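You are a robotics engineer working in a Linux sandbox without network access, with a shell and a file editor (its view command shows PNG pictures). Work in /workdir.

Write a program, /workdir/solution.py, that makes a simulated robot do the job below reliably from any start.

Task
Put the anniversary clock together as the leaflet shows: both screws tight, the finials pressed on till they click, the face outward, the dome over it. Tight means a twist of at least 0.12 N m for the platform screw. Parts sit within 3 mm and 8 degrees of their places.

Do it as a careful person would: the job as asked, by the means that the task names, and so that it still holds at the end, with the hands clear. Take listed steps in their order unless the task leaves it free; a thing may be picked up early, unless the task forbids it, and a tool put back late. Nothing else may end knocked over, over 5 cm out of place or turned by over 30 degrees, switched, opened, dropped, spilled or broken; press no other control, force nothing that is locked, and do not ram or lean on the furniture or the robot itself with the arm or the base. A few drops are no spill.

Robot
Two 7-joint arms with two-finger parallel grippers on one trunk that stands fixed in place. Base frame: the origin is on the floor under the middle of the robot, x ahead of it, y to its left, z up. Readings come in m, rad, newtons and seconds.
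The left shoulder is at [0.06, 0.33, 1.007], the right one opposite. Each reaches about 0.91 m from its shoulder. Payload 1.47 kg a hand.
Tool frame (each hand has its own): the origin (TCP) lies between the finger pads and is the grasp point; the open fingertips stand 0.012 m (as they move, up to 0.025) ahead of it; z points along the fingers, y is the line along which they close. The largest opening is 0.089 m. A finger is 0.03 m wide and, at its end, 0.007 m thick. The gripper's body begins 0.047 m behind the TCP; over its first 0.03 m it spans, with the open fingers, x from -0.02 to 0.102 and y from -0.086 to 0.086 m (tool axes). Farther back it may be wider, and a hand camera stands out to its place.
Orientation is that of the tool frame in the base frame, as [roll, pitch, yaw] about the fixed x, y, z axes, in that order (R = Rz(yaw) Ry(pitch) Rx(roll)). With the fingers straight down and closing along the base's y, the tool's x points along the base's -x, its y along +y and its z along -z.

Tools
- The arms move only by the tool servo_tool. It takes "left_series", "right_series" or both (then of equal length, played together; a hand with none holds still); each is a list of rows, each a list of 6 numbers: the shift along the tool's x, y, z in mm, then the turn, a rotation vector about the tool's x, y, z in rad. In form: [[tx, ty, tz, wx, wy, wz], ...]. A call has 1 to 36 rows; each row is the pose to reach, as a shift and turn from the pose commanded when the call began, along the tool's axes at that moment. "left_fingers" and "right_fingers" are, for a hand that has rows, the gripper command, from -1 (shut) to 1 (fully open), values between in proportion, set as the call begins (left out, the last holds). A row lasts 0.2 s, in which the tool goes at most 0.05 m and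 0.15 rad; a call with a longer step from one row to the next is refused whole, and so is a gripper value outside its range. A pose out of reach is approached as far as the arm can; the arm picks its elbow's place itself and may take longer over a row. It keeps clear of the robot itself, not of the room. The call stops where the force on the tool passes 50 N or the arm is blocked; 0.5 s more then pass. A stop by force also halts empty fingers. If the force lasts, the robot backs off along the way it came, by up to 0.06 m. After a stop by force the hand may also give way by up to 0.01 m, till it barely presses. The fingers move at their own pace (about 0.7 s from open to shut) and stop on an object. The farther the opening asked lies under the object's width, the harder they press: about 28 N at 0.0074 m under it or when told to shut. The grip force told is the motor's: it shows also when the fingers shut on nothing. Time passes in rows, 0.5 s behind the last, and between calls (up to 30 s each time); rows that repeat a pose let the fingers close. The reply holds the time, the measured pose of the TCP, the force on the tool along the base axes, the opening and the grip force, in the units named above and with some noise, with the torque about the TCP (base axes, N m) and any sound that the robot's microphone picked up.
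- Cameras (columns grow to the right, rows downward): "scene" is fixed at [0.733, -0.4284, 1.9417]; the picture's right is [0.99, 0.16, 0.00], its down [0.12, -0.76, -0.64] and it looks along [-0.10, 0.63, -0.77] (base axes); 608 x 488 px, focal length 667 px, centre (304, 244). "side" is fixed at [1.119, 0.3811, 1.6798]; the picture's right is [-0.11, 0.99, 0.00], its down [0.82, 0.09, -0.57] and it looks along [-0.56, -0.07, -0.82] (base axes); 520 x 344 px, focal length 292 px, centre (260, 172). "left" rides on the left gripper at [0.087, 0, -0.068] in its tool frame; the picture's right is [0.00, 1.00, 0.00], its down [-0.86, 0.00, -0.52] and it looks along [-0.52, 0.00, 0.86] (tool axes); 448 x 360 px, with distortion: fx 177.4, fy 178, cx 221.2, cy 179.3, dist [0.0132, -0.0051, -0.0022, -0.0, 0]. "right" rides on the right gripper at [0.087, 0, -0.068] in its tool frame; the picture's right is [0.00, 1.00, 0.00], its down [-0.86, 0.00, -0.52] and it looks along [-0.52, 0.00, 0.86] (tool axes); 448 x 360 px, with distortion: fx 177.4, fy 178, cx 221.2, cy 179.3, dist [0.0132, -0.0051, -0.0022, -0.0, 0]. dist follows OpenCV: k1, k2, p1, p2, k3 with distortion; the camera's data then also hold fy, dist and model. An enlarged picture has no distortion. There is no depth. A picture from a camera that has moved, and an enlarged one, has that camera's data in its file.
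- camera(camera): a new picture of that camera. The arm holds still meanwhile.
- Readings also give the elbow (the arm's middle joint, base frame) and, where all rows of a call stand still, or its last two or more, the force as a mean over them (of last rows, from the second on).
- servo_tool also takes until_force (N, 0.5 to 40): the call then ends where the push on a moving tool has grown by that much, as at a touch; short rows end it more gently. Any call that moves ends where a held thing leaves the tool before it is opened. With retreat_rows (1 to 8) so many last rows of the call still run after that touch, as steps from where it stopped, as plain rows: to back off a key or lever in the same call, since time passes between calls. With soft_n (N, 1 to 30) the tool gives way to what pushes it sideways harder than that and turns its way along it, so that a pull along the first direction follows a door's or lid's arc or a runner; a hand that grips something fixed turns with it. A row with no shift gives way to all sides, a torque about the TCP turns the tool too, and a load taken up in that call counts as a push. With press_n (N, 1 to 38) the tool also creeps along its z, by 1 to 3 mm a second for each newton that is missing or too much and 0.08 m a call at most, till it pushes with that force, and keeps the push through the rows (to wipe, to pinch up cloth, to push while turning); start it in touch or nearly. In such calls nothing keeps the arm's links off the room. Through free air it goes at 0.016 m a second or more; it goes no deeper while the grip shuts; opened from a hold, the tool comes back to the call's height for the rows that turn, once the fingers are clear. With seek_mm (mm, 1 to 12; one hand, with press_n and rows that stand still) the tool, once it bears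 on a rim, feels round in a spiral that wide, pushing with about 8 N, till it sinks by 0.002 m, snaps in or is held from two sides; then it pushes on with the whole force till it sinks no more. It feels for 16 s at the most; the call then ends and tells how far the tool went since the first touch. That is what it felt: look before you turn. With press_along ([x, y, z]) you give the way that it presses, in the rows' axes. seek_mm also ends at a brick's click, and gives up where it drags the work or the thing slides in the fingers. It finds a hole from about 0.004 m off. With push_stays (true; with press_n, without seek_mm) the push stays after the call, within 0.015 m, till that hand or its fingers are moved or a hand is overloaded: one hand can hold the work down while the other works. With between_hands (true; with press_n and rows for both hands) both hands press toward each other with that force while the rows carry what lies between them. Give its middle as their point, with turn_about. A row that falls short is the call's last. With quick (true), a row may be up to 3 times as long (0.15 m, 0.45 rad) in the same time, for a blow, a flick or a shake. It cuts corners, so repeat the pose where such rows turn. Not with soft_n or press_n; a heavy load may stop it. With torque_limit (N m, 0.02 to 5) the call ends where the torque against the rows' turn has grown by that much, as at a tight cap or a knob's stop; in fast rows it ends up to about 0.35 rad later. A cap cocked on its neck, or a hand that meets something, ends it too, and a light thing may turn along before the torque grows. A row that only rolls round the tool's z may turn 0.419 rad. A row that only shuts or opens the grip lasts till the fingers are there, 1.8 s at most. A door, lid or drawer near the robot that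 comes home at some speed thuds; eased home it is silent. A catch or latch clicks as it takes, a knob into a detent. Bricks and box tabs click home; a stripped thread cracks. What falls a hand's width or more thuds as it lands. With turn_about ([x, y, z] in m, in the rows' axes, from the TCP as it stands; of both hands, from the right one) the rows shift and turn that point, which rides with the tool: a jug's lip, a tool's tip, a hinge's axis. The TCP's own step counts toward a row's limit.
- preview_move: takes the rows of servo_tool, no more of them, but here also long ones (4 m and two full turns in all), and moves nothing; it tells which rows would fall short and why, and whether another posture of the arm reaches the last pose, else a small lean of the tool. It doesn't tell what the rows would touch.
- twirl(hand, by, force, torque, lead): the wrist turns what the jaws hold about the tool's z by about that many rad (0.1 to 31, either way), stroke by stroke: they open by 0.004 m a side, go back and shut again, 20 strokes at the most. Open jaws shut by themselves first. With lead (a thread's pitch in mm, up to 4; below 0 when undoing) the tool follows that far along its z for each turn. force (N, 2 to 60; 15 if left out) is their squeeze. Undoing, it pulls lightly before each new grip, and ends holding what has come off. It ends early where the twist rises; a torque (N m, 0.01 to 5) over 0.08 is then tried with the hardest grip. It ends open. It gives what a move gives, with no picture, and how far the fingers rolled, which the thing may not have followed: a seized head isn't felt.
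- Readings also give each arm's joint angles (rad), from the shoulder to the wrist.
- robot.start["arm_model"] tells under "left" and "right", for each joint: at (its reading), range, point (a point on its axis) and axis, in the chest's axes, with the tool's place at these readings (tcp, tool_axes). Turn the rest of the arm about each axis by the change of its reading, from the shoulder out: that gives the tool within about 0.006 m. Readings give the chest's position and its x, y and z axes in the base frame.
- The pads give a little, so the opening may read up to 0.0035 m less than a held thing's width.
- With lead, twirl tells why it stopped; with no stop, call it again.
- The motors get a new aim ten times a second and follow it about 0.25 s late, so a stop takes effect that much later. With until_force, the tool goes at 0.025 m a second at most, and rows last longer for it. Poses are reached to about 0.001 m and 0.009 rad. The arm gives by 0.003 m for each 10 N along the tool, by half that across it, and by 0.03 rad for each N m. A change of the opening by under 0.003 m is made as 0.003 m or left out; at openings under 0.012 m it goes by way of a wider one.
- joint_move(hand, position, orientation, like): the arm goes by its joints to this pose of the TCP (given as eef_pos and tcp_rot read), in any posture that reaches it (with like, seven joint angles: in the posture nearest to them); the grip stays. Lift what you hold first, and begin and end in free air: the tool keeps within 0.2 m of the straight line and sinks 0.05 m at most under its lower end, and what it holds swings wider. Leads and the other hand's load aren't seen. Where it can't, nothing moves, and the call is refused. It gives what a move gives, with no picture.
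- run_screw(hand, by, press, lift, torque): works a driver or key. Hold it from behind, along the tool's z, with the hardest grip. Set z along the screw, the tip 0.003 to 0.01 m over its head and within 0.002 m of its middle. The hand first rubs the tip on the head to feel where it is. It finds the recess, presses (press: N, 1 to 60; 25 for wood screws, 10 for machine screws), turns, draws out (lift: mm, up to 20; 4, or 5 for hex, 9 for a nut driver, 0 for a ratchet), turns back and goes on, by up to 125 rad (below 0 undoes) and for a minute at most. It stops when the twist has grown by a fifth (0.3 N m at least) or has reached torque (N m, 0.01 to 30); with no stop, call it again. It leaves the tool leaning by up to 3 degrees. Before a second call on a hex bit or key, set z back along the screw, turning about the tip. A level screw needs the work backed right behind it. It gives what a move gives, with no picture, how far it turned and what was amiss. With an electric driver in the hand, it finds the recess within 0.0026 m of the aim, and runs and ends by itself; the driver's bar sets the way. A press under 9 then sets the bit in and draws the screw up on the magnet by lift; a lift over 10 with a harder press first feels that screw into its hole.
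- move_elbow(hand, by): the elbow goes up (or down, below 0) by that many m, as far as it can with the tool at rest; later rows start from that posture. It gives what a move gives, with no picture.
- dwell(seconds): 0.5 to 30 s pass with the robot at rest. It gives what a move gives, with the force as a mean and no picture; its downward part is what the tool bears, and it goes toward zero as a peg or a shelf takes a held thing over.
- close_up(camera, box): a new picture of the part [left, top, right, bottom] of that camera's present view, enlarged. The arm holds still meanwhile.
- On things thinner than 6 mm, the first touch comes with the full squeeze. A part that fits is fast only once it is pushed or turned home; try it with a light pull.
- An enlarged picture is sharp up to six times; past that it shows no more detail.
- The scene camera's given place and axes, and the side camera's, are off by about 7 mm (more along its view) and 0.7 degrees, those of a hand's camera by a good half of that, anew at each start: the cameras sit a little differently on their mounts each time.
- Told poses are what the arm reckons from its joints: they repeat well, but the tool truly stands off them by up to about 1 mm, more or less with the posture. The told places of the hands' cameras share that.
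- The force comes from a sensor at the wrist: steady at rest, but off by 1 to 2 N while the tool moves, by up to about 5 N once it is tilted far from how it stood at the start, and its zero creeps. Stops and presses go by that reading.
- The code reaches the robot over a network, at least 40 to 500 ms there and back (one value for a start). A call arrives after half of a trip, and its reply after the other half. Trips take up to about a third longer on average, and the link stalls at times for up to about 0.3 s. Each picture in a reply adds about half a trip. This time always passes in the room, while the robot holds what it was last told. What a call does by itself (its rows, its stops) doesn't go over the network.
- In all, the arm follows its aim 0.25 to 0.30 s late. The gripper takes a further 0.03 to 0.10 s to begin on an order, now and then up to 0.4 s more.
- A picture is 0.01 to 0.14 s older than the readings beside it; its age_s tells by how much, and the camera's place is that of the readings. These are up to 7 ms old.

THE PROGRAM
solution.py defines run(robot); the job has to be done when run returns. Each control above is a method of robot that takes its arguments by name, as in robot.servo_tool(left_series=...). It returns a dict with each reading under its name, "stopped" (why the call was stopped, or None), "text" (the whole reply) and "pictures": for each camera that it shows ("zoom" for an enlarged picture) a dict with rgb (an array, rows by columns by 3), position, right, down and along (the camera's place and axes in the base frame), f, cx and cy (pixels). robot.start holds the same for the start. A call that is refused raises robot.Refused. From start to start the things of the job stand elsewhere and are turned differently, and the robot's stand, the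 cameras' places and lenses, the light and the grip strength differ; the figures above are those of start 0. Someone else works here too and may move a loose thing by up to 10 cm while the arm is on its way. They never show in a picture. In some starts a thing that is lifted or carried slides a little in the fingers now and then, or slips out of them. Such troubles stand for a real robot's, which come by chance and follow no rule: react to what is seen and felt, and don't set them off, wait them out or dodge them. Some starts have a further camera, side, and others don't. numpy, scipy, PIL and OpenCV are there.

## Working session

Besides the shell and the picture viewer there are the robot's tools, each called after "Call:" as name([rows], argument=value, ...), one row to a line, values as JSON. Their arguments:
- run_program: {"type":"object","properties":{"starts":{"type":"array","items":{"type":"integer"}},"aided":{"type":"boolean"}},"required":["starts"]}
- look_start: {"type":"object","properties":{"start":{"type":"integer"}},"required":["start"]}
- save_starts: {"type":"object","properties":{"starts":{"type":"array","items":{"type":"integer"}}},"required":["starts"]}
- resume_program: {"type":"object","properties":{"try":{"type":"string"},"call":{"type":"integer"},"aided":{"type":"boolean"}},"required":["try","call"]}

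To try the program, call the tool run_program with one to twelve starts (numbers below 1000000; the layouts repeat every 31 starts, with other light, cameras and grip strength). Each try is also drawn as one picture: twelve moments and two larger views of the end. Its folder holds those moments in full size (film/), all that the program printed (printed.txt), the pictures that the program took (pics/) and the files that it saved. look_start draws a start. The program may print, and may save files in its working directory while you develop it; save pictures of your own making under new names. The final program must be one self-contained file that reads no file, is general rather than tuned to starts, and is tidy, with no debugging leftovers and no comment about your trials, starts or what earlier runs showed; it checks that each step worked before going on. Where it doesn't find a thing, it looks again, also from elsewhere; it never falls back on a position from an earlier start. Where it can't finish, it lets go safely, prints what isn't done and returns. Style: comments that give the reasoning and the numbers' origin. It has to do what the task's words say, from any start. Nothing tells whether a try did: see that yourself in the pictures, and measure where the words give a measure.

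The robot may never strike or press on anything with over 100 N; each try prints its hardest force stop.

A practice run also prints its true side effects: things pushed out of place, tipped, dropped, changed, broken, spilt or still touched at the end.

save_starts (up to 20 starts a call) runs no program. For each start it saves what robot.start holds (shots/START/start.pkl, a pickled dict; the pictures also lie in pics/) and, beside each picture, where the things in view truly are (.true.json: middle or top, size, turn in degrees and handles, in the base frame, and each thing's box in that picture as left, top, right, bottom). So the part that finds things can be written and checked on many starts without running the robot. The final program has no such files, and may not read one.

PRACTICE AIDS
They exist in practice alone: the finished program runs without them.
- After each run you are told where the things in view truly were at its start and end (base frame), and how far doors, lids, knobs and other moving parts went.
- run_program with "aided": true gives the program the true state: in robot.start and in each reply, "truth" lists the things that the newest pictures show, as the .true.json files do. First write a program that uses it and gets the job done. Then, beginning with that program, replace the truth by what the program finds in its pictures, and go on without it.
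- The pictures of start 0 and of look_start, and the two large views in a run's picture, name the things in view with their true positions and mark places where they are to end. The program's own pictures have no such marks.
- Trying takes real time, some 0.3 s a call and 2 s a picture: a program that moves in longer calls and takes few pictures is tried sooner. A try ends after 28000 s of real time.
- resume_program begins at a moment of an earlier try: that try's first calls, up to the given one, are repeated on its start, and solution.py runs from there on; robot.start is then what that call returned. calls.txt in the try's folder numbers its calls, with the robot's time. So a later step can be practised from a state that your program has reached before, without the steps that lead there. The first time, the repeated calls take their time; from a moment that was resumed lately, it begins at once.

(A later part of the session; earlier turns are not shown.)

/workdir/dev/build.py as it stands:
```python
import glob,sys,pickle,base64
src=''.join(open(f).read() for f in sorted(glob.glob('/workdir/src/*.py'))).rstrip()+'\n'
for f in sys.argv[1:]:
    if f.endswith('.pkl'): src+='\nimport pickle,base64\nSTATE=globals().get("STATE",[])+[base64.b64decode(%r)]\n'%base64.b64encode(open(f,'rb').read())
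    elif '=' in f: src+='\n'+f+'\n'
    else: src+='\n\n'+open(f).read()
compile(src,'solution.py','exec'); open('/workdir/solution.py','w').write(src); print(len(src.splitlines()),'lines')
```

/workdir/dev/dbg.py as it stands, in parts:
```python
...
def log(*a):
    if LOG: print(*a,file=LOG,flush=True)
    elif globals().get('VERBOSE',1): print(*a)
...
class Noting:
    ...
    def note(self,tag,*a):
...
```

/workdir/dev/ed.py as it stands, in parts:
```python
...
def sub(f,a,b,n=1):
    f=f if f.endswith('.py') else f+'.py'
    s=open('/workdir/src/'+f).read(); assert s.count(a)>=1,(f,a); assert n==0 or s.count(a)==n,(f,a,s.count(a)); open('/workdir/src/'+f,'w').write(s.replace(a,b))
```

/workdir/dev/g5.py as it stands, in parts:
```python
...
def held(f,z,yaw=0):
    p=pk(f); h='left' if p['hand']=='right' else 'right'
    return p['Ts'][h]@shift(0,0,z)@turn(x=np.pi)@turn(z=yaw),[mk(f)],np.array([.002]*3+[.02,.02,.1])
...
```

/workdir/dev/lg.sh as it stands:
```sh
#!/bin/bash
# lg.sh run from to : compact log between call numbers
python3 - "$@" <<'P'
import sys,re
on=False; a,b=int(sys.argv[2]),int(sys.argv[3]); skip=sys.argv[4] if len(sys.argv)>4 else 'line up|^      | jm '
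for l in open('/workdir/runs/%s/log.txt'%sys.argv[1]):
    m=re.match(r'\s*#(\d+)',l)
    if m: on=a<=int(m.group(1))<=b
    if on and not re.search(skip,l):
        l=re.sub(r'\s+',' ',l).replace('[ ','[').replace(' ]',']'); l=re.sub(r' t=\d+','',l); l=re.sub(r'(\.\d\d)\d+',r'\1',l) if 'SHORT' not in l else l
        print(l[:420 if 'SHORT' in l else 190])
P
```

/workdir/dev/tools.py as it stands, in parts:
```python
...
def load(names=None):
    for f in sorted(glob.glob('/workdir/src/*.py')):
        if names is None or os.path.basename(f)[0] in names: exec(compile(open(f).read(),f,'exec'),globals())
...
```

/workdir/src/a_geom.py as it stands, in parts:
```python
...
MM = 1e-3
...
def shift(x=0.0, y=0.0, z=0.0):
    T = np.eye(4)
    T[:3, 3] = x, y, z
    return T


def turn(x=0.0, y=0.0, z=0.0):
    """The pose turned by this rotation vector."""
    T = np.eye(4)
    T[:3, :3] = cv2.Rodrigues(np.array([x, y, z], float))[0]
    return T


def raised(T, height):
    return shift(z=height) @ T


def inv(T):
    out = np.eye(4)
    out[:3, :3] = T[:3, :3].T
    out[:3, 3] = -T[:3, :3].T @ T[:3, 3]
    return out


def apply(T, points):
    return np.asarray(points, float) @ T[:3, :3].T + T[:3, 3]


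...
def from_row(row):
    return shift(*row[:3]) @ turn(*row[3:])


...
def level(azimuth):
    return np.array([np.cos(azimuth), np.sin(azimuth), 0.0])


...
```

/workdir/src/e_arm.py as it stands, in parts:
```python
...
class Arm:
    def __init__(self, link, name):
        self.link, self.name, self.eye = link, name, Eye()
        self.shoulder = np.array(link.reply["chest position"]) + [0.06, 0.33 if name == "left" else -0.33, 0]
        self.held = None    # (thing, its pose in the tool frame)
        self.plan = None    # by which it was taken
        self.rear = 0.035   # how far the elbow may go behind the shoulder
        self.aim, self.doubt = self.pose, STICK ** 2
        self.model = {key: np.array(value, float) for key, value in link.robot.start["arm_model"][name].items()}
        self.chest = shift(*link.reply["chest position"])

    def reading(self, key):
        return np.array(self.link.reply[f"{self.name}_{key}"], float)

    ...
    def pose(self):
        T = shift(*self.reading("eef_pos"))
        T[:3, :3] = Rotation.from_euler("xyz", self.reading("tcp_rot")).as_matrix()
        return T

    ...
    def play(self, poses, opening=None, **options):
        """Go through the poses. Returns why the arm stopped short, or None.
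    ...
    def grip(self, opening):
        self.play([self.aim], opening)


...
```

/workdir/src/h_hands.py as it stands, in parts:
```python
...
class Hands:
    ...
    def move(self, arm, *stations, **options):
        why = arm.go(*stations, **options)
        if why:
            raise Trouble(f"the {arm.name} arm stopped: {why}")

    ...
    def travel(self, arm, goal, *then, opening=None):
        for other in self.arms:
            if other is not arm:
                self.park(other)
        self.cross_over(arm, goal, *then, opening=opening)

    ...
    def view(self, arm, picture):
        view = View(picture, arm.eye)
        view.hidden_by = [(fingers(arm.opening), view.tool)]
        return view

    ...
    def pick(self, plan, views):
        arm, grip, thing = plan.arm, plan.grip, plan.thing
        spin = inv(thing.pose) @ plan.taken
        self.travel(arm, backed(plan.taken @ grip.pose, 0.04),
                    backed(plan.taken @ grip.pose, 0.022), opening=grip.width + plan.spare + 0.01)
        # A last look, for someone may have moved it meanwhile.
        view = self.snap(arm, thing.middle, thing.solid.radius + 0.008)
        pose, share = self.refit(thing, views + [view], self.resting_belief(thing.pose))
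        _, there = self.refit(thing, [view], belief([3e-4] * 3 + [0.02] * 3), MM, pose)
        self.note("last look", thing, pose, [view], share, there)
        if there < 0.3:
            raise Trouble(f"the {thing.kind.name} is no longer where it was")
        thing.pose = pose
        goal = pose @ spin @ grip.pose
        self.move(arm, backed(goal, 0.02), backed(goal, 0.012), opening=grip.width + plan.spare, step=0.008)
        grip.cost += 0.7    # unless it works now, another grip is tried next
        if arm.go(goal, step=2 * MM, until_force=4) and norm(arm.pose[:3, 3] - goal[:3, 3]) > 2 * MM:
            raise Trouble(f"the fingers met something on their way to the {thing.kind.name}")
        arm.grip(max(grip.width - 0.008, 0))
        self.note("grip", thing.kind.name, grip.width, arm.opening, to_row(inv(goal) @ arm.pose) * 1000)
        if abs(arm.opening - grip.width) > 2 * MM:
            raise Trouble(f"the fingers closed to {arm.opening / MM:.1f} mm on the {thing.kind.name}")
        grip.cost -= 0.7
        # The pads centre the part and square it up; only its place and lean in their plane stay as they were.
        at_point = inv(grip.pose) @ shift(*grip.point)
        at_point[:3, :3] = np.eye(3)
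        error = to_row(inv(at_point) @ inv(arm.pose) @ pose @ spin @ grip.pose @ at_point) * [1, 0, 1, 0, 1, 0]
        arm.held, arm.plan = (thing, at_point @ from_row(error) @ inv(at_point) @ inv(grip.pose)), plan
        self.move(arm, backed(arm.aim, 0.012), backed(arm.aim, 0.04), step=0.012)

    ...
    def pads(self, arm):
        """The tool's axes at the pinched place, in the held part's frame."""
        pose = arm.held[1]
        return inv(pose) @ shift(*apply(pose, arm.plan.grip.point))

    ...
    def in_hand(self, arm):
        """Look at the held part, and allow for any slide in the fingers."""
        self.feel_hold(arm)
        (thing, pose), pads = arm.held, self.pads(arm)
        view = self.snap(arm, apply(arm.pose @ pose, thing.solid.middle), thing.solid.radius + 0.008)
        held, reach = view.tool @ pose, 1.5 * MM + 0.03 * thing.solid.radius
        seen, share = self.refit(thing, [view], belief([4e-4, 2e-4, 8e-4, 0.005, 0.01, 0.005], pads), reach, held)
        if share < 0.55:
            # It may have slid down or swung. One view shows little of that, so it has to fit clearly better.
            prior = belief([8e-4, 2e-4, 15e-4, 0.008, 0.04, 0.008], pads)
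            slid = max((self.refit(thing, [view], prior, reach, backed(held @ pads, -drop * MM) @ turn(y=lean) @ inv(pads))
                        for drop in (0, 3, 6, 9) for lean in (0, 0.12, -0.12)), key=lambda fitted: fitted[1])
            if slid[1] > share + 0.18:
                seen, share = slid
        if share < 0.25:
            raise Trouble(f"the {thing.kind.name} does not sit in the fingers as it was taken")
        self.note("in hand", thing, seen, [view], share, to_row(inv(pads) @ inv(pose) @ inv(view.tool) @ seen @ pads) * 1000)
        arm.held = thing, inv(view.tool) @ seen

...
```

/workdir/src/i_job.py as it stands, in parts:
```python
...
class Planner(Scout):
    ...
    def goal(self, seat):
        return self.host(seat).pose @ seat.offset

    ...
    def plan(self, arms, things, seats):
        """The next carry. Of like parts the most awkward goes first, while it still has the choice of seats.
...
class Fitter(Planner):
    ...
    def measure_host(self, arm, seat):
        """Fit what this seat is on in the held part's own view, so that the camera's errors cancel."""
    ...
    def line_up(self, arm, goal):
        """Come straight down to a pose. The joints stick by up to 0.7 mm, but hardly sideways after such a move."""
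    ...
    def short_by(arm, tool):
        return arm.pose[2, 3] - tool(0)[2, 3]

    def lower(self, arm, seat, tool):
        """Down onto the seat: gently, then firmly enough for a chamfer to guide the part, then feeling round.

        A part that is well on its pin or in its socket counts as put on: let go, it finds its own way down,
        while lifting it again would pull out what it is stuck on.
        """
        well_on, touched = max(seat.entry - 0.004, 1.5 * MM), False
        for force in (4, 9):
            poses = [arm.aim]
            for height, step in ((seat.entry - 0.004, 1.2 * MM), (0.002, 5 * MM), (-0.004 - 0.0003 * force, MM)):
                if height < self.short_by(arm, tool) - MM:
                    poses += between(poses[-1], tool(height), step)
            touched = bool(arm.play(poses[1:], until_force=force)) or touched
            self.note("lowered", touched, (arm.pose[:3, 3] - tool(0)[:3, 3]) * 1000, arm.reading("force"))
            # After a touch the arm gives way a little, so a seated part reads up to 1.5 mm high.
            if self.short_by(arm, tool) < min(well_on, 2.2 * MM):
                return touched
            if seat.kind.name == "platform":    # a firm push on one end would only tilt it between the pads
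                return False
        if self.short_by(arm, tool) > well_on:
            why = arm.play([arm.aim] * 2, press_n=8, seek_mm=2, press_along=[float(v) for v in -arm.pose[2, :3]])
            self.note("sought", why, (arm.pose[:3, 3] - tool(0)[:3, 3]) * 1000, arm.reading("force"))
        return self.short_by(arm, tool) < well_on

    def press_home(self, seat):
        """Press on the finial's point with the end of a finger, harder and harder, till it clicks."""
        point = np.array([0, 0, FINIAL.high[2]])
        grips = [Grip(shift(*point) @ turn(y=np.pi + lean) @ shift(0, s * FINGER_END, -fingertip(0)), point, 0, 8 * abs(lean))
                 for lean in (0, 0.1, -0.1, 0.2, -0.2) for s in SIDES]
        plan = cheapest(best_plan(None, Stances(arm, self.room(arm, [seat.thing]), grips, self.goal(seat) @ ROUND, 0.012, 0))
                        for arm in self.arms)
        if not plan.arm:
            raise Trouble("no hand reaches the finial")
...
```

```bash
cd /workdir; cat src/d_vision.py
```

```text
# ---------------------------------------------------------------- pictures and fitting solids to them

class View:
    """An undistorted picture. told is the camera's pose as the robot gives it; eye.offset corrects it."""

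    def __init__(self, picture, eye, hidden_by=()):
        self.eye, self.hidden_by = eye, list(hidden_by)
        self.f, self.centre = picture["f"], np.array([picture["cx"], picture["cy"]])
        self.told = frame(picture["position"], picture["along"], np.asarray(picture["right"], float))
        self.tool, self.rgb = self.told @ inv(CAMERA_MOUNT), picture["rgb"]
        self.size = np.array(self.rgb.shape[1::-1])
        self.smooth = cv2.GaussianBlur(self.rgb.astype(np.float32), (0, 0), 0.8)
        r, g, b = cv2.split(self.smooth)
        # Ratios, so that shade leaves the two hues alone; the constants keep near-black quiet.
        self.tones = cv2.merge([(g - b) / (g + b + 16), np.log(g + 16) / 4, (r - g) / (r + g + 16)])

    @property
    def pose(self):
        return self.told @ self.eye.offset

    def pixels(self, points):
        """Pixels of points that are given in the camera's frame."""
        return self.centre + self.f * points[..., :2] / np.maximum(points[..., 2:], 1e-3)

    def project(self, points):
        return self.pixels(apply(inv(self.pose), points))

    def rays(self, pixels):
        d = np.c_[(np.atleast_2d(pixels) - self.centre) / self.f, np.ones(len(np.atleast_2d(pixels)))]
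        return d / np.linalg.norm(d, axis=1, keepdims=True) @ self.pose[:3, :3].T

    def on_plane(self, pixels, z):
        rays, origin = self.rays(pixels), self.pose[:3, 3]
        return origin + rays * ((z - origin[2]) / np.minimum(rays[:, 2:], -1e-6))

    def inside(self, pixels, margin=0):
        return ((pixels >= margin) & (pixels <= self.size - 1 - margin)).all(-1)


class Eye:
    """How a camera truly sits on its mount, and how red the bare table looks to it."""

    def __init__(self):
        self.offset, self.table_red = np.eye(4), 0.0


def first_hits(view, pixels, placed):
    """For each pixel the nearest of the (solid, pose) pairs' pieces: its running number, stuff and distance."""
    rays, origin = view.rays(pixels), view.pose[:3, 3]
    depth, stuff = [np.full(len(rays), 1e3)], [NOTHING]
    for solid, T in placed:
        local_origin, local_rays = apply(inv(T), origin), rays @ T[:3, :3]
        # A countersunk mouth lies a little inside its piece, and still shows.
        depth += [p.entry(local_origin, local_rays) - 2 * MM * (p.stuff == HOLE) for p in solid.pieces]
        stuff += [p.stuff for p in solid.pieces]
    nearest = np.argmin(depth, axis=0)
    return nearest - 1, np.array(stuff)[nearest], np.min(depth, axis=0)


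def outline(view, solid, T, others, spacing):
    """Visible points on the borders of a solid's pieces: place, outward normal, stuff within and without."""
    to_camera = inv(view.pose) @ T
    places, normals, owners = [], [], []
    for k, piece in enumerate(solid.pieces):
        uv = view.pixels(apply(to_camera, piece.points))
        ring = cv2.convexHull(uv.astype(np.float32), returnPoints=False)[:, 0]
        after = np.roll(ring, -1)
        sides = uv[after] - uv[ring]
        lengths = np.maximum(np.hypot(*sides.T), 1e-9)
        ends = np.cumsum(lengths)
        s = np.linspace(0, ends[-1], int(np.clip(ends[-1] / spacing, 8, 400)), endpoint=False) + 0.5
        i = np.minimum(np.searchsorted(ends, s), len(ring) - 1)
        share = (1 - (ends[i] - s) / lengths[i])[:, None]
        places.append(piece.points[ring[i]] * (1 - share) + piece.points[after[i]] * share)
        normals.append(sides[i, ::-1] * [1, -1] / lengths[i, None])
        owners.append(np.full(len(s), k))
    places, normals, owners = np.vstack(places), np.vstack(normals), np.concatenate(owners)
    uv = view.pixels(apply(to_camera, places))
    keep = view.inside(uv, 3)
    places, normals, owners, uv = places[keep], normals[keep], owners[keep], uv[keep]
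    n = len(uv)
    piece, stuff, depth = first_hits(view, np.vstack([uv - normals, uv + 2 * normals]),
                                     [(solid, T), *others, *view.hidden_by])
    foreign_in_front = (piece[n:] >= len(solid.pieces)) & (depth[n:] < depth[:n] + 2 * MM)
    shows = (stuff[:n] != stuff[n:]) | (depth[n:] > depth[:n] + 6 * MM) & (piece[n:] >= len(solid.pieces))
    keep = (piece[:n] == owners) & shows & (stuff[:n] != OTHER) & ~foreign_in_front
    return places[keep], normals[keep], stuff[:n][keep], stuff[n:][keep]


def edge_strength(change, within, without):
    """How well each outward change of (yellow, light, red) suits a border between these stuffs."""
    yellow, light, red = change[..., 0], change[..., 1], change[..., 2]
    any_change = np.sqrt(yellow ** 2 + light ** 2 + red ** 2)
    within, without = within[:, None], without[:, None]
    return np.select(
        [within == without, within == HOLE, without == HOLE, within == BRASS, within == BLACK, within == BLUE,
         without == BRASS, (within == WOOD) & (without == BLUE)],
        [any_change / 2, light, -light, -yellow, light, yellow, yellow, -yellow], any_change)


def changes_across(image, uv, normals, steps):
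    """How the image changes along each normal at these steps (pixels), as a mean of three lanes."""
    steps = np.r_[steps[0] - 1, steps, steps[-1] + 1]
    profile = 0
    for aside in (-1.2, 0, 1.2):
        at = (uv + aside * normals[:, ::-1] * [1, -1])[:, None] + steps[:, None] * normals[:, None]
        profile = profile + cv2.remap(image, at.astype(np.float32), None, cv2.INTER_LINEAR,
                                      borderMode=cv2.BORDER_REPLICATE) / 3
    return profile[:, 2:] - profile[:, :-2]


def best_peak(strength, steps, merit):
    """Place (to a fraction of a step) and height of each row's peak of highest merit."""
    a, b, c = strength[:, :-2], strength[:, 1:-1], strength[:, 2:]
    merit = np.where((b >= a) & (b > c), merit[:, 1:-1], 0)
    i, k = np.arange(len(strength)), merit.argmax(1)
    a, b, c = a[i, k], b[i, k], c[i, k]
    fine = np.clip(0.5 * (a - c) / np.minimum(a - 2 * b + c, -1e-9), -0.5, 0.5)
    return steps[1:-1][k] + fine, np.where(merit[i, k] > 0, b, 0)


def find_edges(view, uv, normals, within, without, reach):
    """Offset (pixels, along the normal) and strength of the likeliest edge within reach of each point."""
    steps = np.arange(-reach - 1, reach + 2.0)
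    strength = edge_strength(changes_across(view.tones, uv, normals, steps), within, without)
    # Strong edges count alike (0.08 is a clear one), so that of two the nearer is taken.
    offset, strength = best_peak(strength, steps, np.tanh(strength / 0.08) * np.exp(-0.8 * (steps / reach) ** 2))
    # Ratios draw a blurred edge toward its dark side, so its exact place is taken from the plain
    # colours: for brass from the blue, of which brass has little in light and shade alike.
    steps = np.arange(-3.0, 4.0)
    change = changes_across(view.smooth, uv + offset[:, None] * normals, normals, steps)
    plain = np.where(((within == BRASS) & (without != BRASS))[:, None], change[..., 2], np.linalg.norm(change, axis=2))
    fine, height = best_peak(plain, steps, plain)
    return offset + np.where(height > 4, fine, 0), strength


def edge_equations(view, T, border, reach):
    """Residuals, weights and their derivatives by the solid's pose and by the camera's offset."""
    places, normals, within, without = border
    to_camera = inv(view.pose) @ T
    P = apply(to_camera, places)
    uv = view.pixels(P)
    offset, strength = find_edges(view, uv, normals, within, without, reach)
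    slope = np.c_[normals, -((uv - view.centre) * normals).sum(1) / view.f] * view.f / P[:, 2:]
    local = slope @ to_camera[:3, :3]
    weight = np.clip((strength - 0.012) / 0.04, 0, 1)
    return offset, weight, np.c_[local, np.cross(places, local)], -np.c_[slope, np.cross(P, slope)]


def pixels_per_metre(view, point):
    return view.f / max(apply(inv(view.pose), point)[2], 0.02)


def belief(doubt, axes=np.eye(4)):
    """Inverse covariance of a solid's pose, from doubts (m, rad) in axes that are given in the solid's frame."""
    R, p = axes[:3, :3].T, axes[:3, 3]
    A = np.block([[R, R @ np.cross(np.eye(3), p).T], [np.zeros((3, 3)), R]]) / np.asarray(doubt)[:, None]
    return A.T @ A


FREE = belief([0.005, 0.005, 0.005, 0.3, 0.3, 0.3])
FLAT = belief([0.005, 0.005, 0.005, 1e-3, 1e-3, 0.3])


def weighed_edges(view, T, solid, border, reach, progress):
    """Edge equations of one view, looking less far for edges as the fit goes on.

    All points of a view err together by about 0.06 mm or 0.2 pixels, however many there are.
    """
    scale = pixels_per_metre(view, apply(T, solid.middle))
    far = max(reach * scale, 3)
    span = int(min(far * (3 / far) ** progress, 40))
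    offset, weight, by_pose, by_eye = edge_equations(view, T, border, span)
    found = (np.abs(offset) < max(1.5, 0.25 * MM * scale)) & (weight > 0.15)
    weight = weight / (1 + (offset / (0.3 * span)) ** 2) * 2 / (max(len(weight), 40) * max(0.2, 6e-5 * scale) ** 2)
    return offset, weight, by_pose, by_eye, found


def fit(solid, T, views, prior=FREE, others=(), reach=3 * MM, rounds=4, spacing=5):
    """Move a solid from T till its outline lies on the edges in the views.

    Returns the pose, and the share of the outline that has an edge under it.
    """
    guess, share = T, 0.0
    for k in range(rounds):
        borders = [(v, outline(v, solid, T, others, spacing)) for v in views]
        borders = [(v, b) for v, b in borders if len(b[0]) > 3]
        if not borders:
            return T, 0.0
        for _ in range(3):
            H, g, hits = prior.copy(), -prior @ to_row(inv(guess) @ T), []
            for view, border in borders:
                offset, weight, J, _, found = weighed_edges(view, T, solid, border, reach, k / max(rounds - 1, 1))
                H += J.T @ (J * weight[:, None])
                g += J.T @ (weight * offset)
                hits.append(found)
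            T = T @ from_row(np.linalg.solve(H, g))
            share = float(np.concatenate(hits).mean())
    return T, share


def dial_shows(view, T, others):
    """From 1 if the side of the face in view has the colour that it should have at this pose, to -1 if it has the other's."""
    facing = unit(view.pose[:3, 3] - apply(T, FACE.middle)) @ -T[:3, 1]
    disc = [(x, -1.5 * np.sign(facing), 27 + z) for x in range(-14, 15, 2) for z in range(-14, 15, 2)]
    pixels = view.project(apply(T, np.array(disc) * MM))
    piece = first_hits(view, pixels, [(FACE, T), *others, *view.hidden_by])[0]
    pixels = pixels[view.inside(pixels) & (piece >= 0) & (piece < len(FACE.pieces))].astype(int)
    # Yellowness is about 0 on the white dial and 0.4 on brass.
    whiteness = np.clip((0.2 - view.tones[pixels[:, 1], pixels[:, 0], 0]) / 0.12, -1, 1)
    return facing * whiteness.sum() / len(disc)


class Sighting:
    """A solid, its pose as far as it is known, and views that show it."""

    def __init__(self, solid, pose, prior, views):
        self.solid, self.pose, self.guess, self.prior, self.views = solid, pose, pose, prior, views


def calibrate(sightings, reach, rounds=6):
    """Fit the cameras' offsets on their mounts together with the poses of things that they saw."""
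    eyes = list({view.eye: None for sighting in sightings for view in sighting.views})
    slot = {unknown: np.arange(6 * k, 6 * k + 6) for k, unknown in enumerate(eyes + sightings)}
    mount = belief([0.004, 0.004, 0.006, 0.007, 0.007, 0.007])
    for k in range(rounds):
        H, g = np.zeros((6 * len(slot),) * 2), np.zeros(6 * len(slot))
        for unknown, prior, error in ([(eye, mount, eye.offset) for eye in eyes]
                                      + [(s, s.prior, inv(s.guess) @ s.pose) for s in sightings]):
            H[np.ix_(slot[unknown], slot[unknown])], g[slot[unknown]] = prior, -prior @ to_row(error)
        for s in sightings:
            for view in s.views:
                border = outline(view, s.solid, s.pose, (), 6)
                if len(border[0]) > 3:
                    offset, weight, by_pose, by_eye, _ = weighed_edges(view, s.pose, s.solid, border, reach,
                                                                       k / (rounds - 1))
                    J, both = np.c_[by_pose, by_eye], np.r_[slot[s], slot[view.eye]]
                    H[np.ix_(both, both)] += J.T @ (J * weight[:, None])
                    g[both] += J.T @ (weight * offset)
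        step = np.linalg.solve(H, g)
        for s in sightings:
            s.pose = s.pose @ from_row(step[slot[s]])
        for eye in eyes:
            eye.offset = eye.offset @ from_row(step[slot[eye]])
```

```bash
cd /workdir; cat src/a_geom.py | sed -n 1,99p; cat dev/ed.py; dev/lg.sh 049_start3 871 990 '^      | jm |line up|host'
```

```text
import collections
import contextlib
import functools
import itertools

import cv2
import numpy as np
from scipy import ndimage
from scipy.spatial import ConvexHull, cKDTree
from scipy.spatial.transform import Rotation

MM = 1e-3
UP = np.array([0.0, 0.0, 1.0])
HANDS = ("left", "right")


# ---------------------------------------------------------------- poses (4 x 4 matrices)

def unit(v):
    v = np.asarray(v, float)
    return v / max(np.linalg.norm(v), 1e-12)


def norm(v):
    return float(np.linalg.norm(v))


def shift(x=0.0, y=0.0, z=0.0):
    T = np.eye(4)
    T[:3, 3] = x, y, z
    return T


def turn(x=0.0, y=0.0, z=0.0):
    """The pose turned by this rotation vector."""
    T = np.eye(4)
    T[:3, :3] = cv2.Rodrigues(np.array([x, y, z], float))[0]
    return T


def raised(T, height):
    return shift(z=height) @ T


def inv(T):
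    out = np.eye(4)
    out[:3, :3] = T[:3, :3].T
    out[:3, 3] = -T[:3, :3].T @ T[:3, 3]
    return out


def apply(T, points):
    return np.asarray(points, float) @ T[:3, :3].T + T[:3, 3]


def to_row(T):
    """Shift and rotation vector of a pose."""
    return np.r_[T[:3, 3], Rotation.from_matrix(T[:3, :3]).as_rotvec()]


def from_row(row):
    return shift(*row[:3]) @ turn(*row[3:])


def frame(origin, z, x):
    """The pose with this z axis and its x axis as near to x as can be."""
    z = unit(z)
    x = np.asarray(x, float) - z * (z @ x)
    x = unit(x if norm(x) > 1e-6 else np.cross(z, [0.3, 0.9, 0.1]))
    T = np.eye(4)
    T[:3] = np.c_[x, np.cross(z, x), z, origin]
    return T


def angle(a, b):
    return float(np.arctan2(norm(np.cross(a, b)), np.dot(a, b)))


def swing(a, b, share=1.0):
    """That share of the shortest turn from direction a to direction b."""
    axis = np.cross(a, b)
    if norm(axis) < 1e-9:
        axis = np.cross(a, [0.3, 0.9, 0.1])
    return turn(*(unit(axis) * angle(a, b) * share))


def level(azimuth):
    return np.array([np.cos(azimuth), np.sin(azimuth), 0.0])


def azimuth(v):
    return float(np.arctan2(v[1], v[0]))


def upright(T):
    """T with its tilt taken out."""
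    return frame(T[:3, 3], UP, swing(T[:3, 2], UP)[:3, :3] @ T[:3, 0])


import re
def sub(f,a,b,n=1):
    f=f if f.endswith('.py') else f+'.py'
    s=open('/workdir/src/'+f).read(); assert s.count(a)>=1,(f,a); assert n==0 or s.count(a)==n,(f,a,s.count(a)); open('/workdir/src/'+f,'w').write(s.replace(a,b))
#871 step fit the platform (1 to go) 
#878 mark bit [606.1 -5.2 835.5] tilt 0.1 0.79 [-0.1 0.3 -0.] 
#880 mark bit [599.3 78.4 835.5] tilt 0.1 0.91 [0.09 0.18 0.] 
#880 plan platform left 0.08 left 1.62 direct [11. 0. 25.57 -0. -3141.59 -0.] 
#889 pins 0.85 
#889 examine platform [745.7 141. 746.6] tilt 0.0 0.83 
#889 plan platform left 0.08 left 1.72 direct [11. 0. 25.57 -0. -3141.59 -0.] 
#892 last look platform [745.8 140.9 746.8] tilt 0.0 0.73 0.61 
#895 grip platform 0.02 0.02 [-0.28 -0. -0.31 5.53 1.65 -0.68] 
#901 in hand platform [602.5 38.5 853.2] tilt 0.1 0.85 [-0.56 0.04 0.35 -0.08 -1.28 4.16] 
#908 lowered True [0.37 0.32 3.98] [0.1 0.1 -0.2] 
#911 in hand platform [602.7 37. 853.6] tilt 0.3 0.89 [-0.14 0.03 0.27 -0.23 -2.17 1.38] 
#918 lowered True [0.4 0.1 4.14] [-0.5 0. 0.1] 
#920 in hand platform [602.9 36.7 853.2] tilt 0.3 0.91 [-0.07 -0.03 0.11 -0.36 -2.42 0.22] 
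#928 lowered True [0.43 -0.37 3.88] [0.5 -0.4 0.2] 
#932 in hand platform [603.2 36.7 853.6] tilt 0.3 0.76 [-0.6 -0.04 0.41 -0.44 -0.84 0.31] 
#938 lowered True [0.15 -0.82 3.77] [0.3 0.1 0.] 
#941 in hand platform [601.5 36.2 853.5] tilt 0.3 0.75 [-0.37 -0.02 0.31 -0.23 -0.31 -0.54] 
#947 lowered True [0.52 -0.16 3.34] [0.4 0. 0.5] 
#950 in hand platform [603. 37.3 853.8] tilt 0.3 0.83 [-0.36 -0.01 0.21 -0.2 0.59 0.1] 
#957 lowered True [0.37 0.07 3.] [0.2 0. 0.5] 
#960 in hand platform [602.5 36.2 853.4] tilt 0.1 0.85 [-0.12 -0.01 0.15 -0.28 -2.11 -0.55] 
#965 lowered True [0.48 0.05 2.99] [0.3 -0.3 0.4] 
#968 in hand platform [602.5 37.2 853.6] tilt 0.3 0.86 [-0.02 0.02 0.12 -0.12 -2.29 -0.6] 
#973 lowered True [0.24 -0.2 2.77] [0.5 -0.4 0.] 
TROUBLE the platform does not go onto its place ['work', 'bring', 'insert'] 
#980 set down True [0.58 -0.08 -1.36] 
#984 step fit the platform (1 to go) 
```

```bash
cd /workdir; cat dev/mont.py; ls runs/049_start3/n09[0-6]*inhand*; python dev/mont.py 2 1 runs/049_start3/n0901_inhand_platform0.jpg runs/049_start3/n0968_inhand_platform0.jpg runs/049_start12/n0505_inhand_platform0.jpg runs/049_start12/n0570_inhand_platform0.jpg; python - <<'P'
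import json,glob
f=glob.glob('/workdir/shots/3/pics/*scene*.true.json') or glob.glob('/workdir/shots/3/**/*.true.json',recursive=True)
d=json.load(open(f[0]))
for t in (d if isinstance(d,list) else d.get('things',d)):
    if 'platform'==t.get('name'): print(t)
P
```

```text
import sys,cv2,numpy as np,glob
# usage: mont.py ncol scale files...
n=int(sys.argv[1]); sc=float(sys.argv[2]); fs=sys.argv[3:]
ims=[cv2.imread(f) for f in fs]; h,w=ims[0].shape[:2]; h=int(h*sc); w=int(w*sc)
out=[]
for f,i in zip(fs,ims):
    s=min(w/i.shape[1],h/i.shape[0]); j=cv2.resize(i,None,fx=s,fy=s,interpolation=cv2.INTER_AREA if s<1 else cv2.INTER_CUBIC)[:h,:w]
    c=np.zeros((h,w,3),np.uint8); c[:j.shape[0],:j.shape[1]]=j
    cv2.putText(c,f.split('/')[-1][:-4],(3,12),0,0.42,(255,0,255),1); out.append(c)
while len(out)%n: out.append(np.zeros((h,w,3),np.uint8))
cv2.imwrite('/tmp/a.png',np.vstack([np.hstack(out[i:i+n]) for i in range(0,len(out),n)]))
runs/049_start3/n0901_inhand_platform0.jpg
runs/049_start3/n0901_inhand_platform0.pkl
runs/049_start3/n0911_inhand_platform0.jpg
runs/049_start3/n0911_inhand_platform0.pkl
runs/049_start3/n0920_inhand_platform0.jpg
runs/049_start3/n0920_inhand_platform0.pkl
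runs/049_start3/n0932_inhand_platform0.jpg
runs/049_start3/n0932_inhand_platform0.pkl
runs/049_start3/n0941_inhand_platform0.jpg
runs/049_start3/n0941_inhand_platform0.pkl
runs/049_start3/n0950_inhand_platform0.jpg
runs/049_start3/n0950_inhand_platform0.pkl
runs/049_start3/n0960_inhand_platform0.jpg
runs/049_start3/n0960_inhand_platform0.pkl
runs/049_start3/n0968_inhand_platform0.jpg
runs/049_start3/n0968_inhand_platform0.pkl
{'name': 'platform', 'centre': [0.762, 0.474, 0.764], 'size': [0.104, 0.028, 0.013], 'yaw': 139.0, 'tilt': 12, 'foot_top_z': [0.748, 0.779], 'box': [247, 94, 290, 102]}
```

View /tmp/a.png

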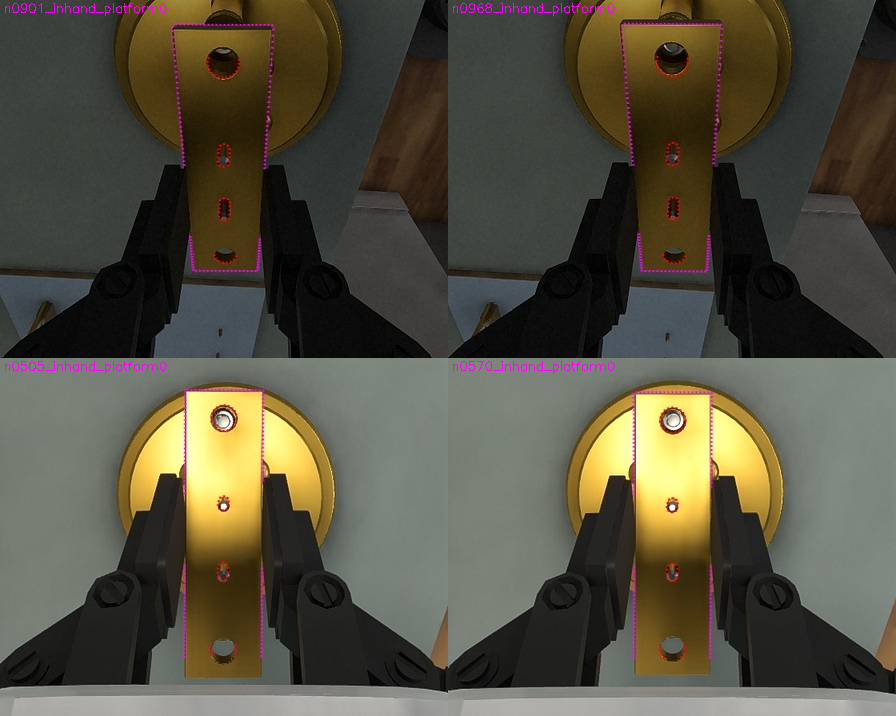

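```bash
cd /workdir; cat > /tmp/e.py <<'P'
exec(open('/workdir/dev/ed.py').read())
sub('e_arm','''        self.plan = None    # by which it was taken
''','''        self.plan = None    # by which it was taken
        self.gripped = None     # its pose when it was taken or had last slid; each look starts from there anew
''')
sub('h_hands','''        arm.held, arm.plan = (thing, at_point @ from_row(error) @ inv(at_point) @ inv(grip.pose)), plan
''','''        arm.gripped = at_point @ from_row(error) @ inv(at_point) @ inv(grip.pose)
        arm.held, arm.plan = (thing, arm.gripped), plan
''')
sub('h_hands','''        pose = arm.held[1]
        return inv(pose) @ shift(*apply(pose, arm.plan.grip.point))''','''        return inv(arm.gripped) @ shift(*apply(arm.gripped, arm.plan.grip.point))''')
sub('h_hands','''        (thing, pose), pads = arm.held, self.pads(arm)
''','''        thing, pose, pads = arm.held[0], arm.gripped, self.pads(arm)
''')
sub('h_hands','''                seen, share = slid
''','''                seen, share = slid
                arm.gripped = inv(view.tool) @ seen
''')
sub('i_job','''        well_on, touched = max(seat.entry - 0.004, 1.5 * MM), False
''','''        well_on, touched, unloaded = max(seat.entry - 0.004, 1.5 * MM), False, arm.reading("force")[2]
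''')
sub('i_job','''            if seat.kind.name == "platform":    # a firm push on one end would only tilt it between the pads
                return False
''','''            if seat.kind.name == "platform":    # a firm push on one end would only tilt it between the pads
                return self.swirl(arm, seat, tool, unloaded)
''')
sub('i_job','''    def press_home(self, seat):''','''    def swirl(self, arm, seat, tool, unloaded):
        """The platform has to meet both rods at once. Under a light push it is led round and turned to and fro."""
        for radius in (0, 0.6, 1.0, 1.4, 1.0):
            ways = np.linspace(0, 4 * np.pi, 24 if radius else 3)
            middle = raised(tool(0) @ arm.held[1], self.short_by(arm, tool))
            poses = [shift(*radius * MM * level(way)) @ middle @ turn(z=0.014 * radius * np.sin(2.5 * way)) @ inv(arm.held[1])
                     for way in ways]
            arm.play(poses, press_n=max(unloaded + 3, 1), press_along=[float(v) for v in -arm.pose[2, :3]])
            self.note("swirled", radius, (arm.pose[:3, 3] - tool(0)[:3, 3]) * 1000, arm.reading("force"), unloaded)
            if self.short_by(arm, tool) < seat.entry / 2:
                return True
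        return False

    def press_home(self, seat):''')
P
python /tmp/e.py
cat > dev/x_plat.py <<'P'
class Dev(Dev):
    def insert(self,arm,seat):
        spin=inv(self.goal(seat))@arm.plan.put
        def tool(h): return shift(*nd[:2],h)@self.goal(seat)@spin@turn(z=nd[2])@inv(arm.held[1])
        nd=np.zeros(3)
        self.travel(arm, tool(seat.clear + 0.025), tool(seat.clear + 0.012))
        for nd in np.array([(0,0,0),(0,0,0),(.9,0,0),(0,.9,0),(0,0,14),(-.9,0,0),(0,-.9,-8),(.7,.7,8),(0,0,0)])*MM:
            self.in_hand(arm); self.measure_host(arm,seat)
            self.line_up(arm,tool(seat.entry+.003))
            ok=self.lower(arm,seat,tool); log('RESULT',nd*1000,ok)
            self.move(arm, raised(arm.aim, seat.entry + 0.012 - self.short_by(arm, tool)), step=0.004)
        raise ValueError('end')
P
python dev/build.py dev/dbg.py dev/x_plat.py runs/049_start12/s0474_platform1.pkl runs/049_start3/s0871_platform1.pkl KEEP=1 MAXT=2
```

```text
2684 lines
```

Call:
resume_program(try="049_start12", call=474)

```text
start 12: the program ran to its end; ended at 816 s after 146 calls; force stops 0; side effects: none; picture: runs/050_start12/film.png
truly, at the start (base frame, m): clock base middle [0.656, 0.072, 0.788], turned 108.0 degrees; pendulum middle [0.666, 0.274, 0.779], turned 1.0 degrees; pendulum weight middle [0.563, 0.277, 0.756], turned 69.0 degrees; pendulum weight middle [0.687, 0.539, 0.748], turned 51.0 degrees; pendulum weight middle [0.537, 0.497, 0.748], turned -53.0 degrees; pendulum weight middle [0.65, 0.363, 0.756], turned 74.0 degrees; pillar middle [0.66, 0.48, 0.781], turned -90.0 degrees; pillar middle [0.66, 0.42, 0.781], turned -90.0 degrees; platform middle [0.813, 0.461, 0.757], turned -160.0 degrees; clock movement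 middle [0.67, -0.308, 0.769], turned 163.0 degrees; clock face middle [0.765, 0.315, 0.776], turned -90.0 degrees; clear dome middle [0.772, -0.165, 0.845], turned -166.0 degrees; platform screw middle [0.568, -0.073, 0.744], turned -169.0 degrees; platform screw middle [0.667, -0.076, 0.744], turned -32.0 degrees; finial middle [0.671, -0.24, 0.754], turned 60.0 degrees; finial middle [0.74, -0.3, 0.754], turned -100.0 degrees
truly, at the end (base frame, m): clock base middle [0.656, 0.073, 0.788], turned 109.0 degrees; pendulum middle [0.655, 0.073, 0.797], turned 111.0 degrees; pendulum weight middle [0.664, 0.093, 0.784], turned 86.0 degrees; pendulum weight middle [0.635, 0.082, 0.784], turned 143.0 degrees; pendulum weight middle [0.646, 0.052, 0.784], turned -43.0 degrees; pendulum weight middle [0.676, 0.063, 0.784], turned 129.0 degrees; pillar middle [0.669, 0.033, 0.798], turned -130.0 degrees; pillar middle [0.642, 0.112, 0.798], turned -131.0 degrees; platform middle [0.827, 0.396, 0.746], turned 146.0 degrees; clock movement middle [0.67, -0.308, 0.769], turned 163.0 degrees; clock face middle [0.765, 0.315, 0.776], turned -90.0 degrees; clear dome middle [0.772, -0.165, 0.845], turned -166.0 degrees; platform screw middle [0.568, -0.073, 0.744], turned -169.0 degrees; platform screw middle [0.667, -0.076, 0.744], turned -32.0 degrees; finial middle [0.671, -0.24, 0.754], turned 60.0 degrees; finial middle [0.74, -0.3, 0.754], turned -100.0 degrees
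ile "solution.py", line 2179, in bring
    self.insert(plan.arm, plan.seat)
    ~~~~~~~~~~~^^^^^^^^^^^^^^^^^^^^^
  File "solution.py", line 2674, in insert
    raise ValueError('end')
ValueError: end

Not done: fit the platform (1 to go); fit the screw (2 to go); tighten the screws; fit the movement (1 to go); fit the finial (2 to go); fit the face (1 to go); fit the dome (1 to go).
calls 620 t 816 real 390
```

```bash
cd /workdir; dev/lg.sh 050_start12 490 630 '^      | jm |line up|host'
```

```text
#491 pins 0.7 
#491 examine platform [813.1 461.5 756.9] tilt 13.3 0.80 
#491 plan platform left 0.06 left 2.57 direct [-12.05 0. 23.59 0. 2617.99 0.] 
#496 last look platform [813.2 461.1 756.8] tilt 14.3 0.71 0.72 
#499 grip platform 0.02 0.02 [0.63 0.2 -0.17 -0.1 -0.82 -0.68] 
#505 in hand platform [656.2 72.7 853.] tilt 0.4 0.65 [0.26 -0.1 0.17 0.63 3.73 -0.81] 
#513 lowered True [-0.01 -0.27 3.88] [-0.2 0.4 -0.7] 
#514 swirled 0 [0.19 -0.07 1.58] [-0.4 0.3 -0.6] -0.8 
RESULT [0. 0. 0.] True 
#517 in hand platform [655.8 72.2 853.3] tilt 0.4 0.65 [0.27 -0.08 0.12 0.24 3.52 -0.1] 
#523 lowered True [-0.12 0.27 3.97] [-0.9 0.7 1.6] 
#524 swirled 0 [-0.12 0.47 4.17] [0.1 0.6 0.8] -0.6 
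#525 swirled 0.6 [0.28 -0.83 -0.33] [1.2 0.3 0.8] -0.6 
RESULT [0. 0. 0.] True 
#528 in hand platform [655.9 71.7 852.7] tilt 0.0 0.69 [0.24 -0.14 -0.17 0.3 5.59 -0.42] 
#534 lowered True [-0.12 0.17 2.69] [-0.2 0.4 -0.6] 
#535 swirled 0 [0.08 -0.33 1.39] [-0.3 0.3 -0.1] -0.3 
RESULT [0.9 0. 0.] True 
#538 in hand platform [655.6 71.9 852.2] tilt 0.1 0.64 [0.12 -0.07 -0.06 0.29 7.96 -0.34] 
#544 lowered True [0.19 -0.01 4.5] [-0.3 0.4 -0.5] 
#545 swirled 0 [-0.21 -0.61 4.4] [-0.5 0.4 1.9] -0.5 
#546 swirled 0.6 [0.19 0.49 3.9] [-0.1 -0.1 0.8] -0.5 
#547 swirled 1.0 [0.79 -0.41 -0.6] [-2.6 -0.2 1.7] -0.5 
RESULT [0. 0.9 0.] True 
#550 in hand platform [656.6 73.2 852.9] tilt 0.2 0.67 [0.3 -0.12 -0.07 -1.17 4.26 2.18] 
#558 lowered True [0.43 -0.22 6.35] [-0.5 0.1 0.6] 
#559 swirled 0 [-0.37 -0.32 6.65] [0.8 -1.1 0.7] -0.8 
#560 swirled 0.6 [0.03 -0.32 6.05] [-0.9 -2.1 0.8] -0.8 
#561 swirled 1.0 [0.73 0.28 1.65] [-3.2 0. 1.8] -0.8 
RESULT [0. 0. 14.] True 
#564 in hand platform [657.2 73. 852.6] tilt 0.4 0.71 [0.09 -0.07 0.72 -4.04 4.11 7.01] 
#572 lowered True [0.34 0.06 5.55] [0.1 0. 0.4] 
#573 swirled 0 [0.34 0.16 5.55] [-0.1 0.4 0.5] -0.8 
#574 swirled 0.6 [-0.56 -1.04 5.65] [-0.6 -1.7 1.] -0.8 
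#575 swirled 1.0 [1.74 0.36 1.45] [0.1 -2.1 -0.2] -0.8 
RESULT [-0.9 0. 0.] True 
#578 in hand platform [655.9 73.5 853.2] tilt 0.4 0.77 [-0.26 -0.08 0.82 -3.01 1.58 5.33] 
#585 lowered True [0.45 -0.1 5.16] [-0.4 0.1 0.7] 
#586 swirled 0 [-0.35 0.3 5.56] [-0.6 0.5 1.8] -0.9 
#587 swirled 0.6 [-0.35 -0. 4.46] [-1.9 2.5 1.5] -0.9 
#588 swirled 1.0 [0.55 -0.2 0.66] [-1.3 1.7 -0.8] -0.9 
RESULT [0. -0.9 -8.] True 
#591 in hand platform [657.2 72.6 854.] tilt 0.5 0.69 [-0.08 -0.04 0.5 -0.75 5.27 1.3] 
#598 lowered True [0.07 0.1 5.62] [-0.3 0. 0.3] 
#599 swirled 0 [-0.13 -0.1 5.62] [-1. -0.1 0.3] -0.8 
#600 swirled 0.6 [-0.13 -0.5 0.92] [-1.3 -1.8 1.] -0.8 
RESULT [0.7 0.7 8.] True 
#603 in hand platform [656.8 73.5 853.4] tilt 0.2 0.66 [0.11 -0.03 0.54 -0.52 5.08 0.94] 
#609 lowered True [0.23 -0.04 5.68] [-0.2 0.1 0.7] 
#610 swirled 0 [-0.17 0.16 5.68] [-0.1 0.2 0.5] -1.1 
#611 swirled 0.6 [0.83 -0.04 1.28] [0.9 0. 0.2] -1.1 
RESULT [0. 0. 0.] True 
Traceback (most recent call last): 
 File "solution.py", line 2656, in run 
 try: j.work() 
 File "solution.py", line 2545, in work 
 action() 
 ~~~~~~^^ 
 File "solution.py", line 2179, in bring 
 self.insert(plan.arm, plan.seat) 
 ~~~~~~~~~~~^^^^^^^^^^^^^^^^^^^^^ 
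 File "solution.py", line 2674, in insert 
 raise ValueError('end') 
ValueError: end 
 
 #615 servo_tool heard thud stopped stopped in row 6 (left hand): the held thing left the tool; the commanded pose is now the measured one 
```

Call:
resume_program(try="049_start3", call=871)

```text
start 3: the program ran to its end; ended at 1319 s after 137 calls; force stops 0; side effects: none; picture: runs/051_start3/film.png
truly, at the start (base frame, m): clock base middle [0.602, 0.036, 0.788], turned 95.0 degrees; pendulum middle [0.716, 0.316, 0.778], turned -89.0 degrees; pendulum weight middle [0.628, 0.452, 0.756], turned 88.0 degrees; pendulum weight middle [0.536, 0.377, 0.748], turned -177.0 degrees; pendulum weight middle [0.643, 0.51, 0.756], turned 87.0 degrees; pendulum weight middle [0.621, 0.344, 0.756], turned 115.0 degrees; pillar middle [0.66, 0.48, 0.781], turned -90.0 degrees; pillar middle [0.66, 0.42, 0.781], turned -90.0 degrees; platform middle [0.762, 0.474, 0.764], turned 139.0 degrees; clock movement middle [0.731, -0.342, 0.769], turned -12.0 degrees; clock face middle [0.765, 0.315, 0.776], turned -90.0 degrees; clear dome middle [0.766, -0.178, 0.845], turned 151.0 degrees; platform screw middle [0.576, -0.088, 0.752], turned -141.0 degrees; platform screw middle [0.58, -0.312, 0.752], turned 108.0 degrees; finial middle [0.757, -0.297, 0.754], turned 97.0 degrees; finial middle [0.644, -0.245, 0.754], turned -58.0 degrees
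truly, at the end (base frame, m): clock base middle [0.603, 0.036, 0.788], turned 95.0 degrees; pendulum middle [0.603, 0.036, 0.797], turned -84.0 degrees; pendulum weight middle [0.62, 0.022, 0.784], turned -103.0 degrees; pendulum weight middle [0.589, 0.019, 0.784], turned -178.0 degrees; pendulum weight middle [0.585, 0.05, 0.784], turned 64.0 degrees; pendulum weight middle [0.616, 0.054, 0.784], turned 120.0 degrees; pillar middle [0.599, 0.078, 0.798], turned -129.0 degrees; pillar middle [0.606, -0.006, 0.798], turned 128.0 degrees; platform middle [0.746, 0.141, 0.746], turned 62.0 degrees; clock movement middle [0.731, -0.342, 0.769], turned -12.0 degrees; clock face middle [0.765, 0.315, 0.776], turned -90.0 degrees; clear dome middle [0.766, -0.178, 0.845], turned 151.0 degrees; platform screw middle [0.576, -0.088, 0.752], turned -141.0 degrees; platform screw middle [0.58, -0.312, 0.752], turned 108.0 degrees; finial middle [0.757, -0.297, 0.754], turned 97.0 degrees; finial middle [0.644, -0.245, 0.754], turned -58.0 degrees
ile "solution.py", line 2179, in bring
    self.insert(plan.arm, plan.seat)
    ~~~~~~~~~~~^^^^^^^^^^^^^^^^^^^^^
  File "solution.py", line 2674, in insert
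    raise ValueError('end')
ValueError: end

Not done: fit the platform (1 to go); fit the screw (2 to go); tighten the screws; fit the movement (1 to go); fit the finial (2 to go); fit the face (1 to go); fit the dome (1 to go).
calls 1008 t 1319 real 409
```

```bash
cd /workdir; dev/lg.sh 051_start3 895 1000 '^      | jm |line up|host|in hand' | head -60; grep -n "def swirl" src/i_job.py
```

```text
#896 grip platform 0.02 0.02 [-0.14 -0.04 -0.07 -1.56 -0.34 -1.31] 
#905 lowered True [0.53 -0.48 4.13] [0. 0.2 -0.1] 
#906 swirled 0 [-0.17 0.72 2.73] [0.3 0.1 -1.1] -1.5 
#907 swirled 0.6 [-0.17 -0.38 -0.37] [1. 0.3 -1.4] -1.5 
RESULT [0. 0. 0.] True 
#915 lowered True [0.33 -0.07 4.11] [0.4 0.1 -0.2] 
#916 swirled 0 [-0.47 0.63 3.41] [0.6 0.5 -1.4] -1.2 
#917 swirled 0.6 [0.33 0.03 -0.29] [-1.6 2.2 1.] -1.2 
RESULT [0. 0. 0.] True 
#925 lowered True [0.64 -0.16 3.99] [0.1 0.3 -0.4] 
#926 swirled 0 [-0.06 0.34 4.59] [0.4 1.2 1.9] -1.1 
#927 swirled 0.6 [-0.66 -0.06 -0.41] [0.2 0.3 0.3] -1.1 
RESULT [0.9 0. 0.] True 
#938 lowered True [0.35 0.2 3.95] [0.5 0.2 0.5] 
#939 swirled 0 [-0.35 -0.6 3.25] [-0.1 -0.5 0.5] -0.9 
#940 swirled 0.6 [0.35 -0.2 -0.55] [0.3 -2.6 0.5] -0.9 
RESULT [0. 0.9 0.] True 
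#949 lowered True [0.72 0.39 3.64] [0.6 0.2 -1.] 
#950 swirled 0 [0.22 -0.01 3.84] [2.3 0.4 2.3] -1.2 
#951 swirled 0.6 [-0.08 -0.11 -0.66] [0.4 1. 2.2] -1.2 
RESULT [0. 0. 14.] True 
#960 lowered True [0.13 0.38 3.93] [0.5 0.4 -0.3] 
#961 swirled 0 [0.53 -0.32 3.93] [1.1 1.4 1.6] -1.1 
#962 swirled 0.6 [0.03 -0.12 3.63] [0.1 1.7 3.] -1.1 
#963 swirled 1.0 [0.63 -0.02 -0.57] [1. 0. 0.1] -1.1 
RESULT [-0.9 0. 0.] True 
#971 lowered True [0.15 -0.15 3.92] [0.3 0. -0.1] 
#972 swirled 0 [0.15 -0.05 4.22] [0.6 0. 0.6] -1.3 
#973 swirled 0.6 [0.05 0.95 4.02] [-1. 2.2 0.6] -1.3 
#974 swirled 1.0 [1.05 0.55 -0.78] [-0.8 2.9 0.3] -1.3 
RESULT [0. -0.9 -8.] True 
#983 lowered True [0.29 -0.3 4.1] [0.7 0. -0.2] 
#984 swirled 0 [-0.51 -0.2 2.7] [0.4 -0.4 -1.3] -1.1 
#985 swirled 0.6 [-0.11 0. -0.6] [-1.1 -2.3 -0.1] -1.1 
RESULT [0.7 0.7 8.] True 
#995 lowered True [0.16 -0.1 -0.7] [0.2 -0.2 0.1] 
RESULT [0. 0. 0.] True 
Traceback (most recent call last): 
 File "solution.py", line 2656, in run 
 try: j.work() 
 File "solution.py", line 2545, in work 
 action() 
 ~~~~~~^^ 
 File "solution.py", line 2179, in bring 
 self.insert(plan.arm, plan.seat) 
 ~~~~~~~~~~~^^^^^^^^^^^^^^^^^^^^^ 
 File "solution.py", line 2674, in insert 
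 raise ValueError('end') 
ValueError: end 
 
368:    def swirl(self, arm, seat, tool, unloaded):
```

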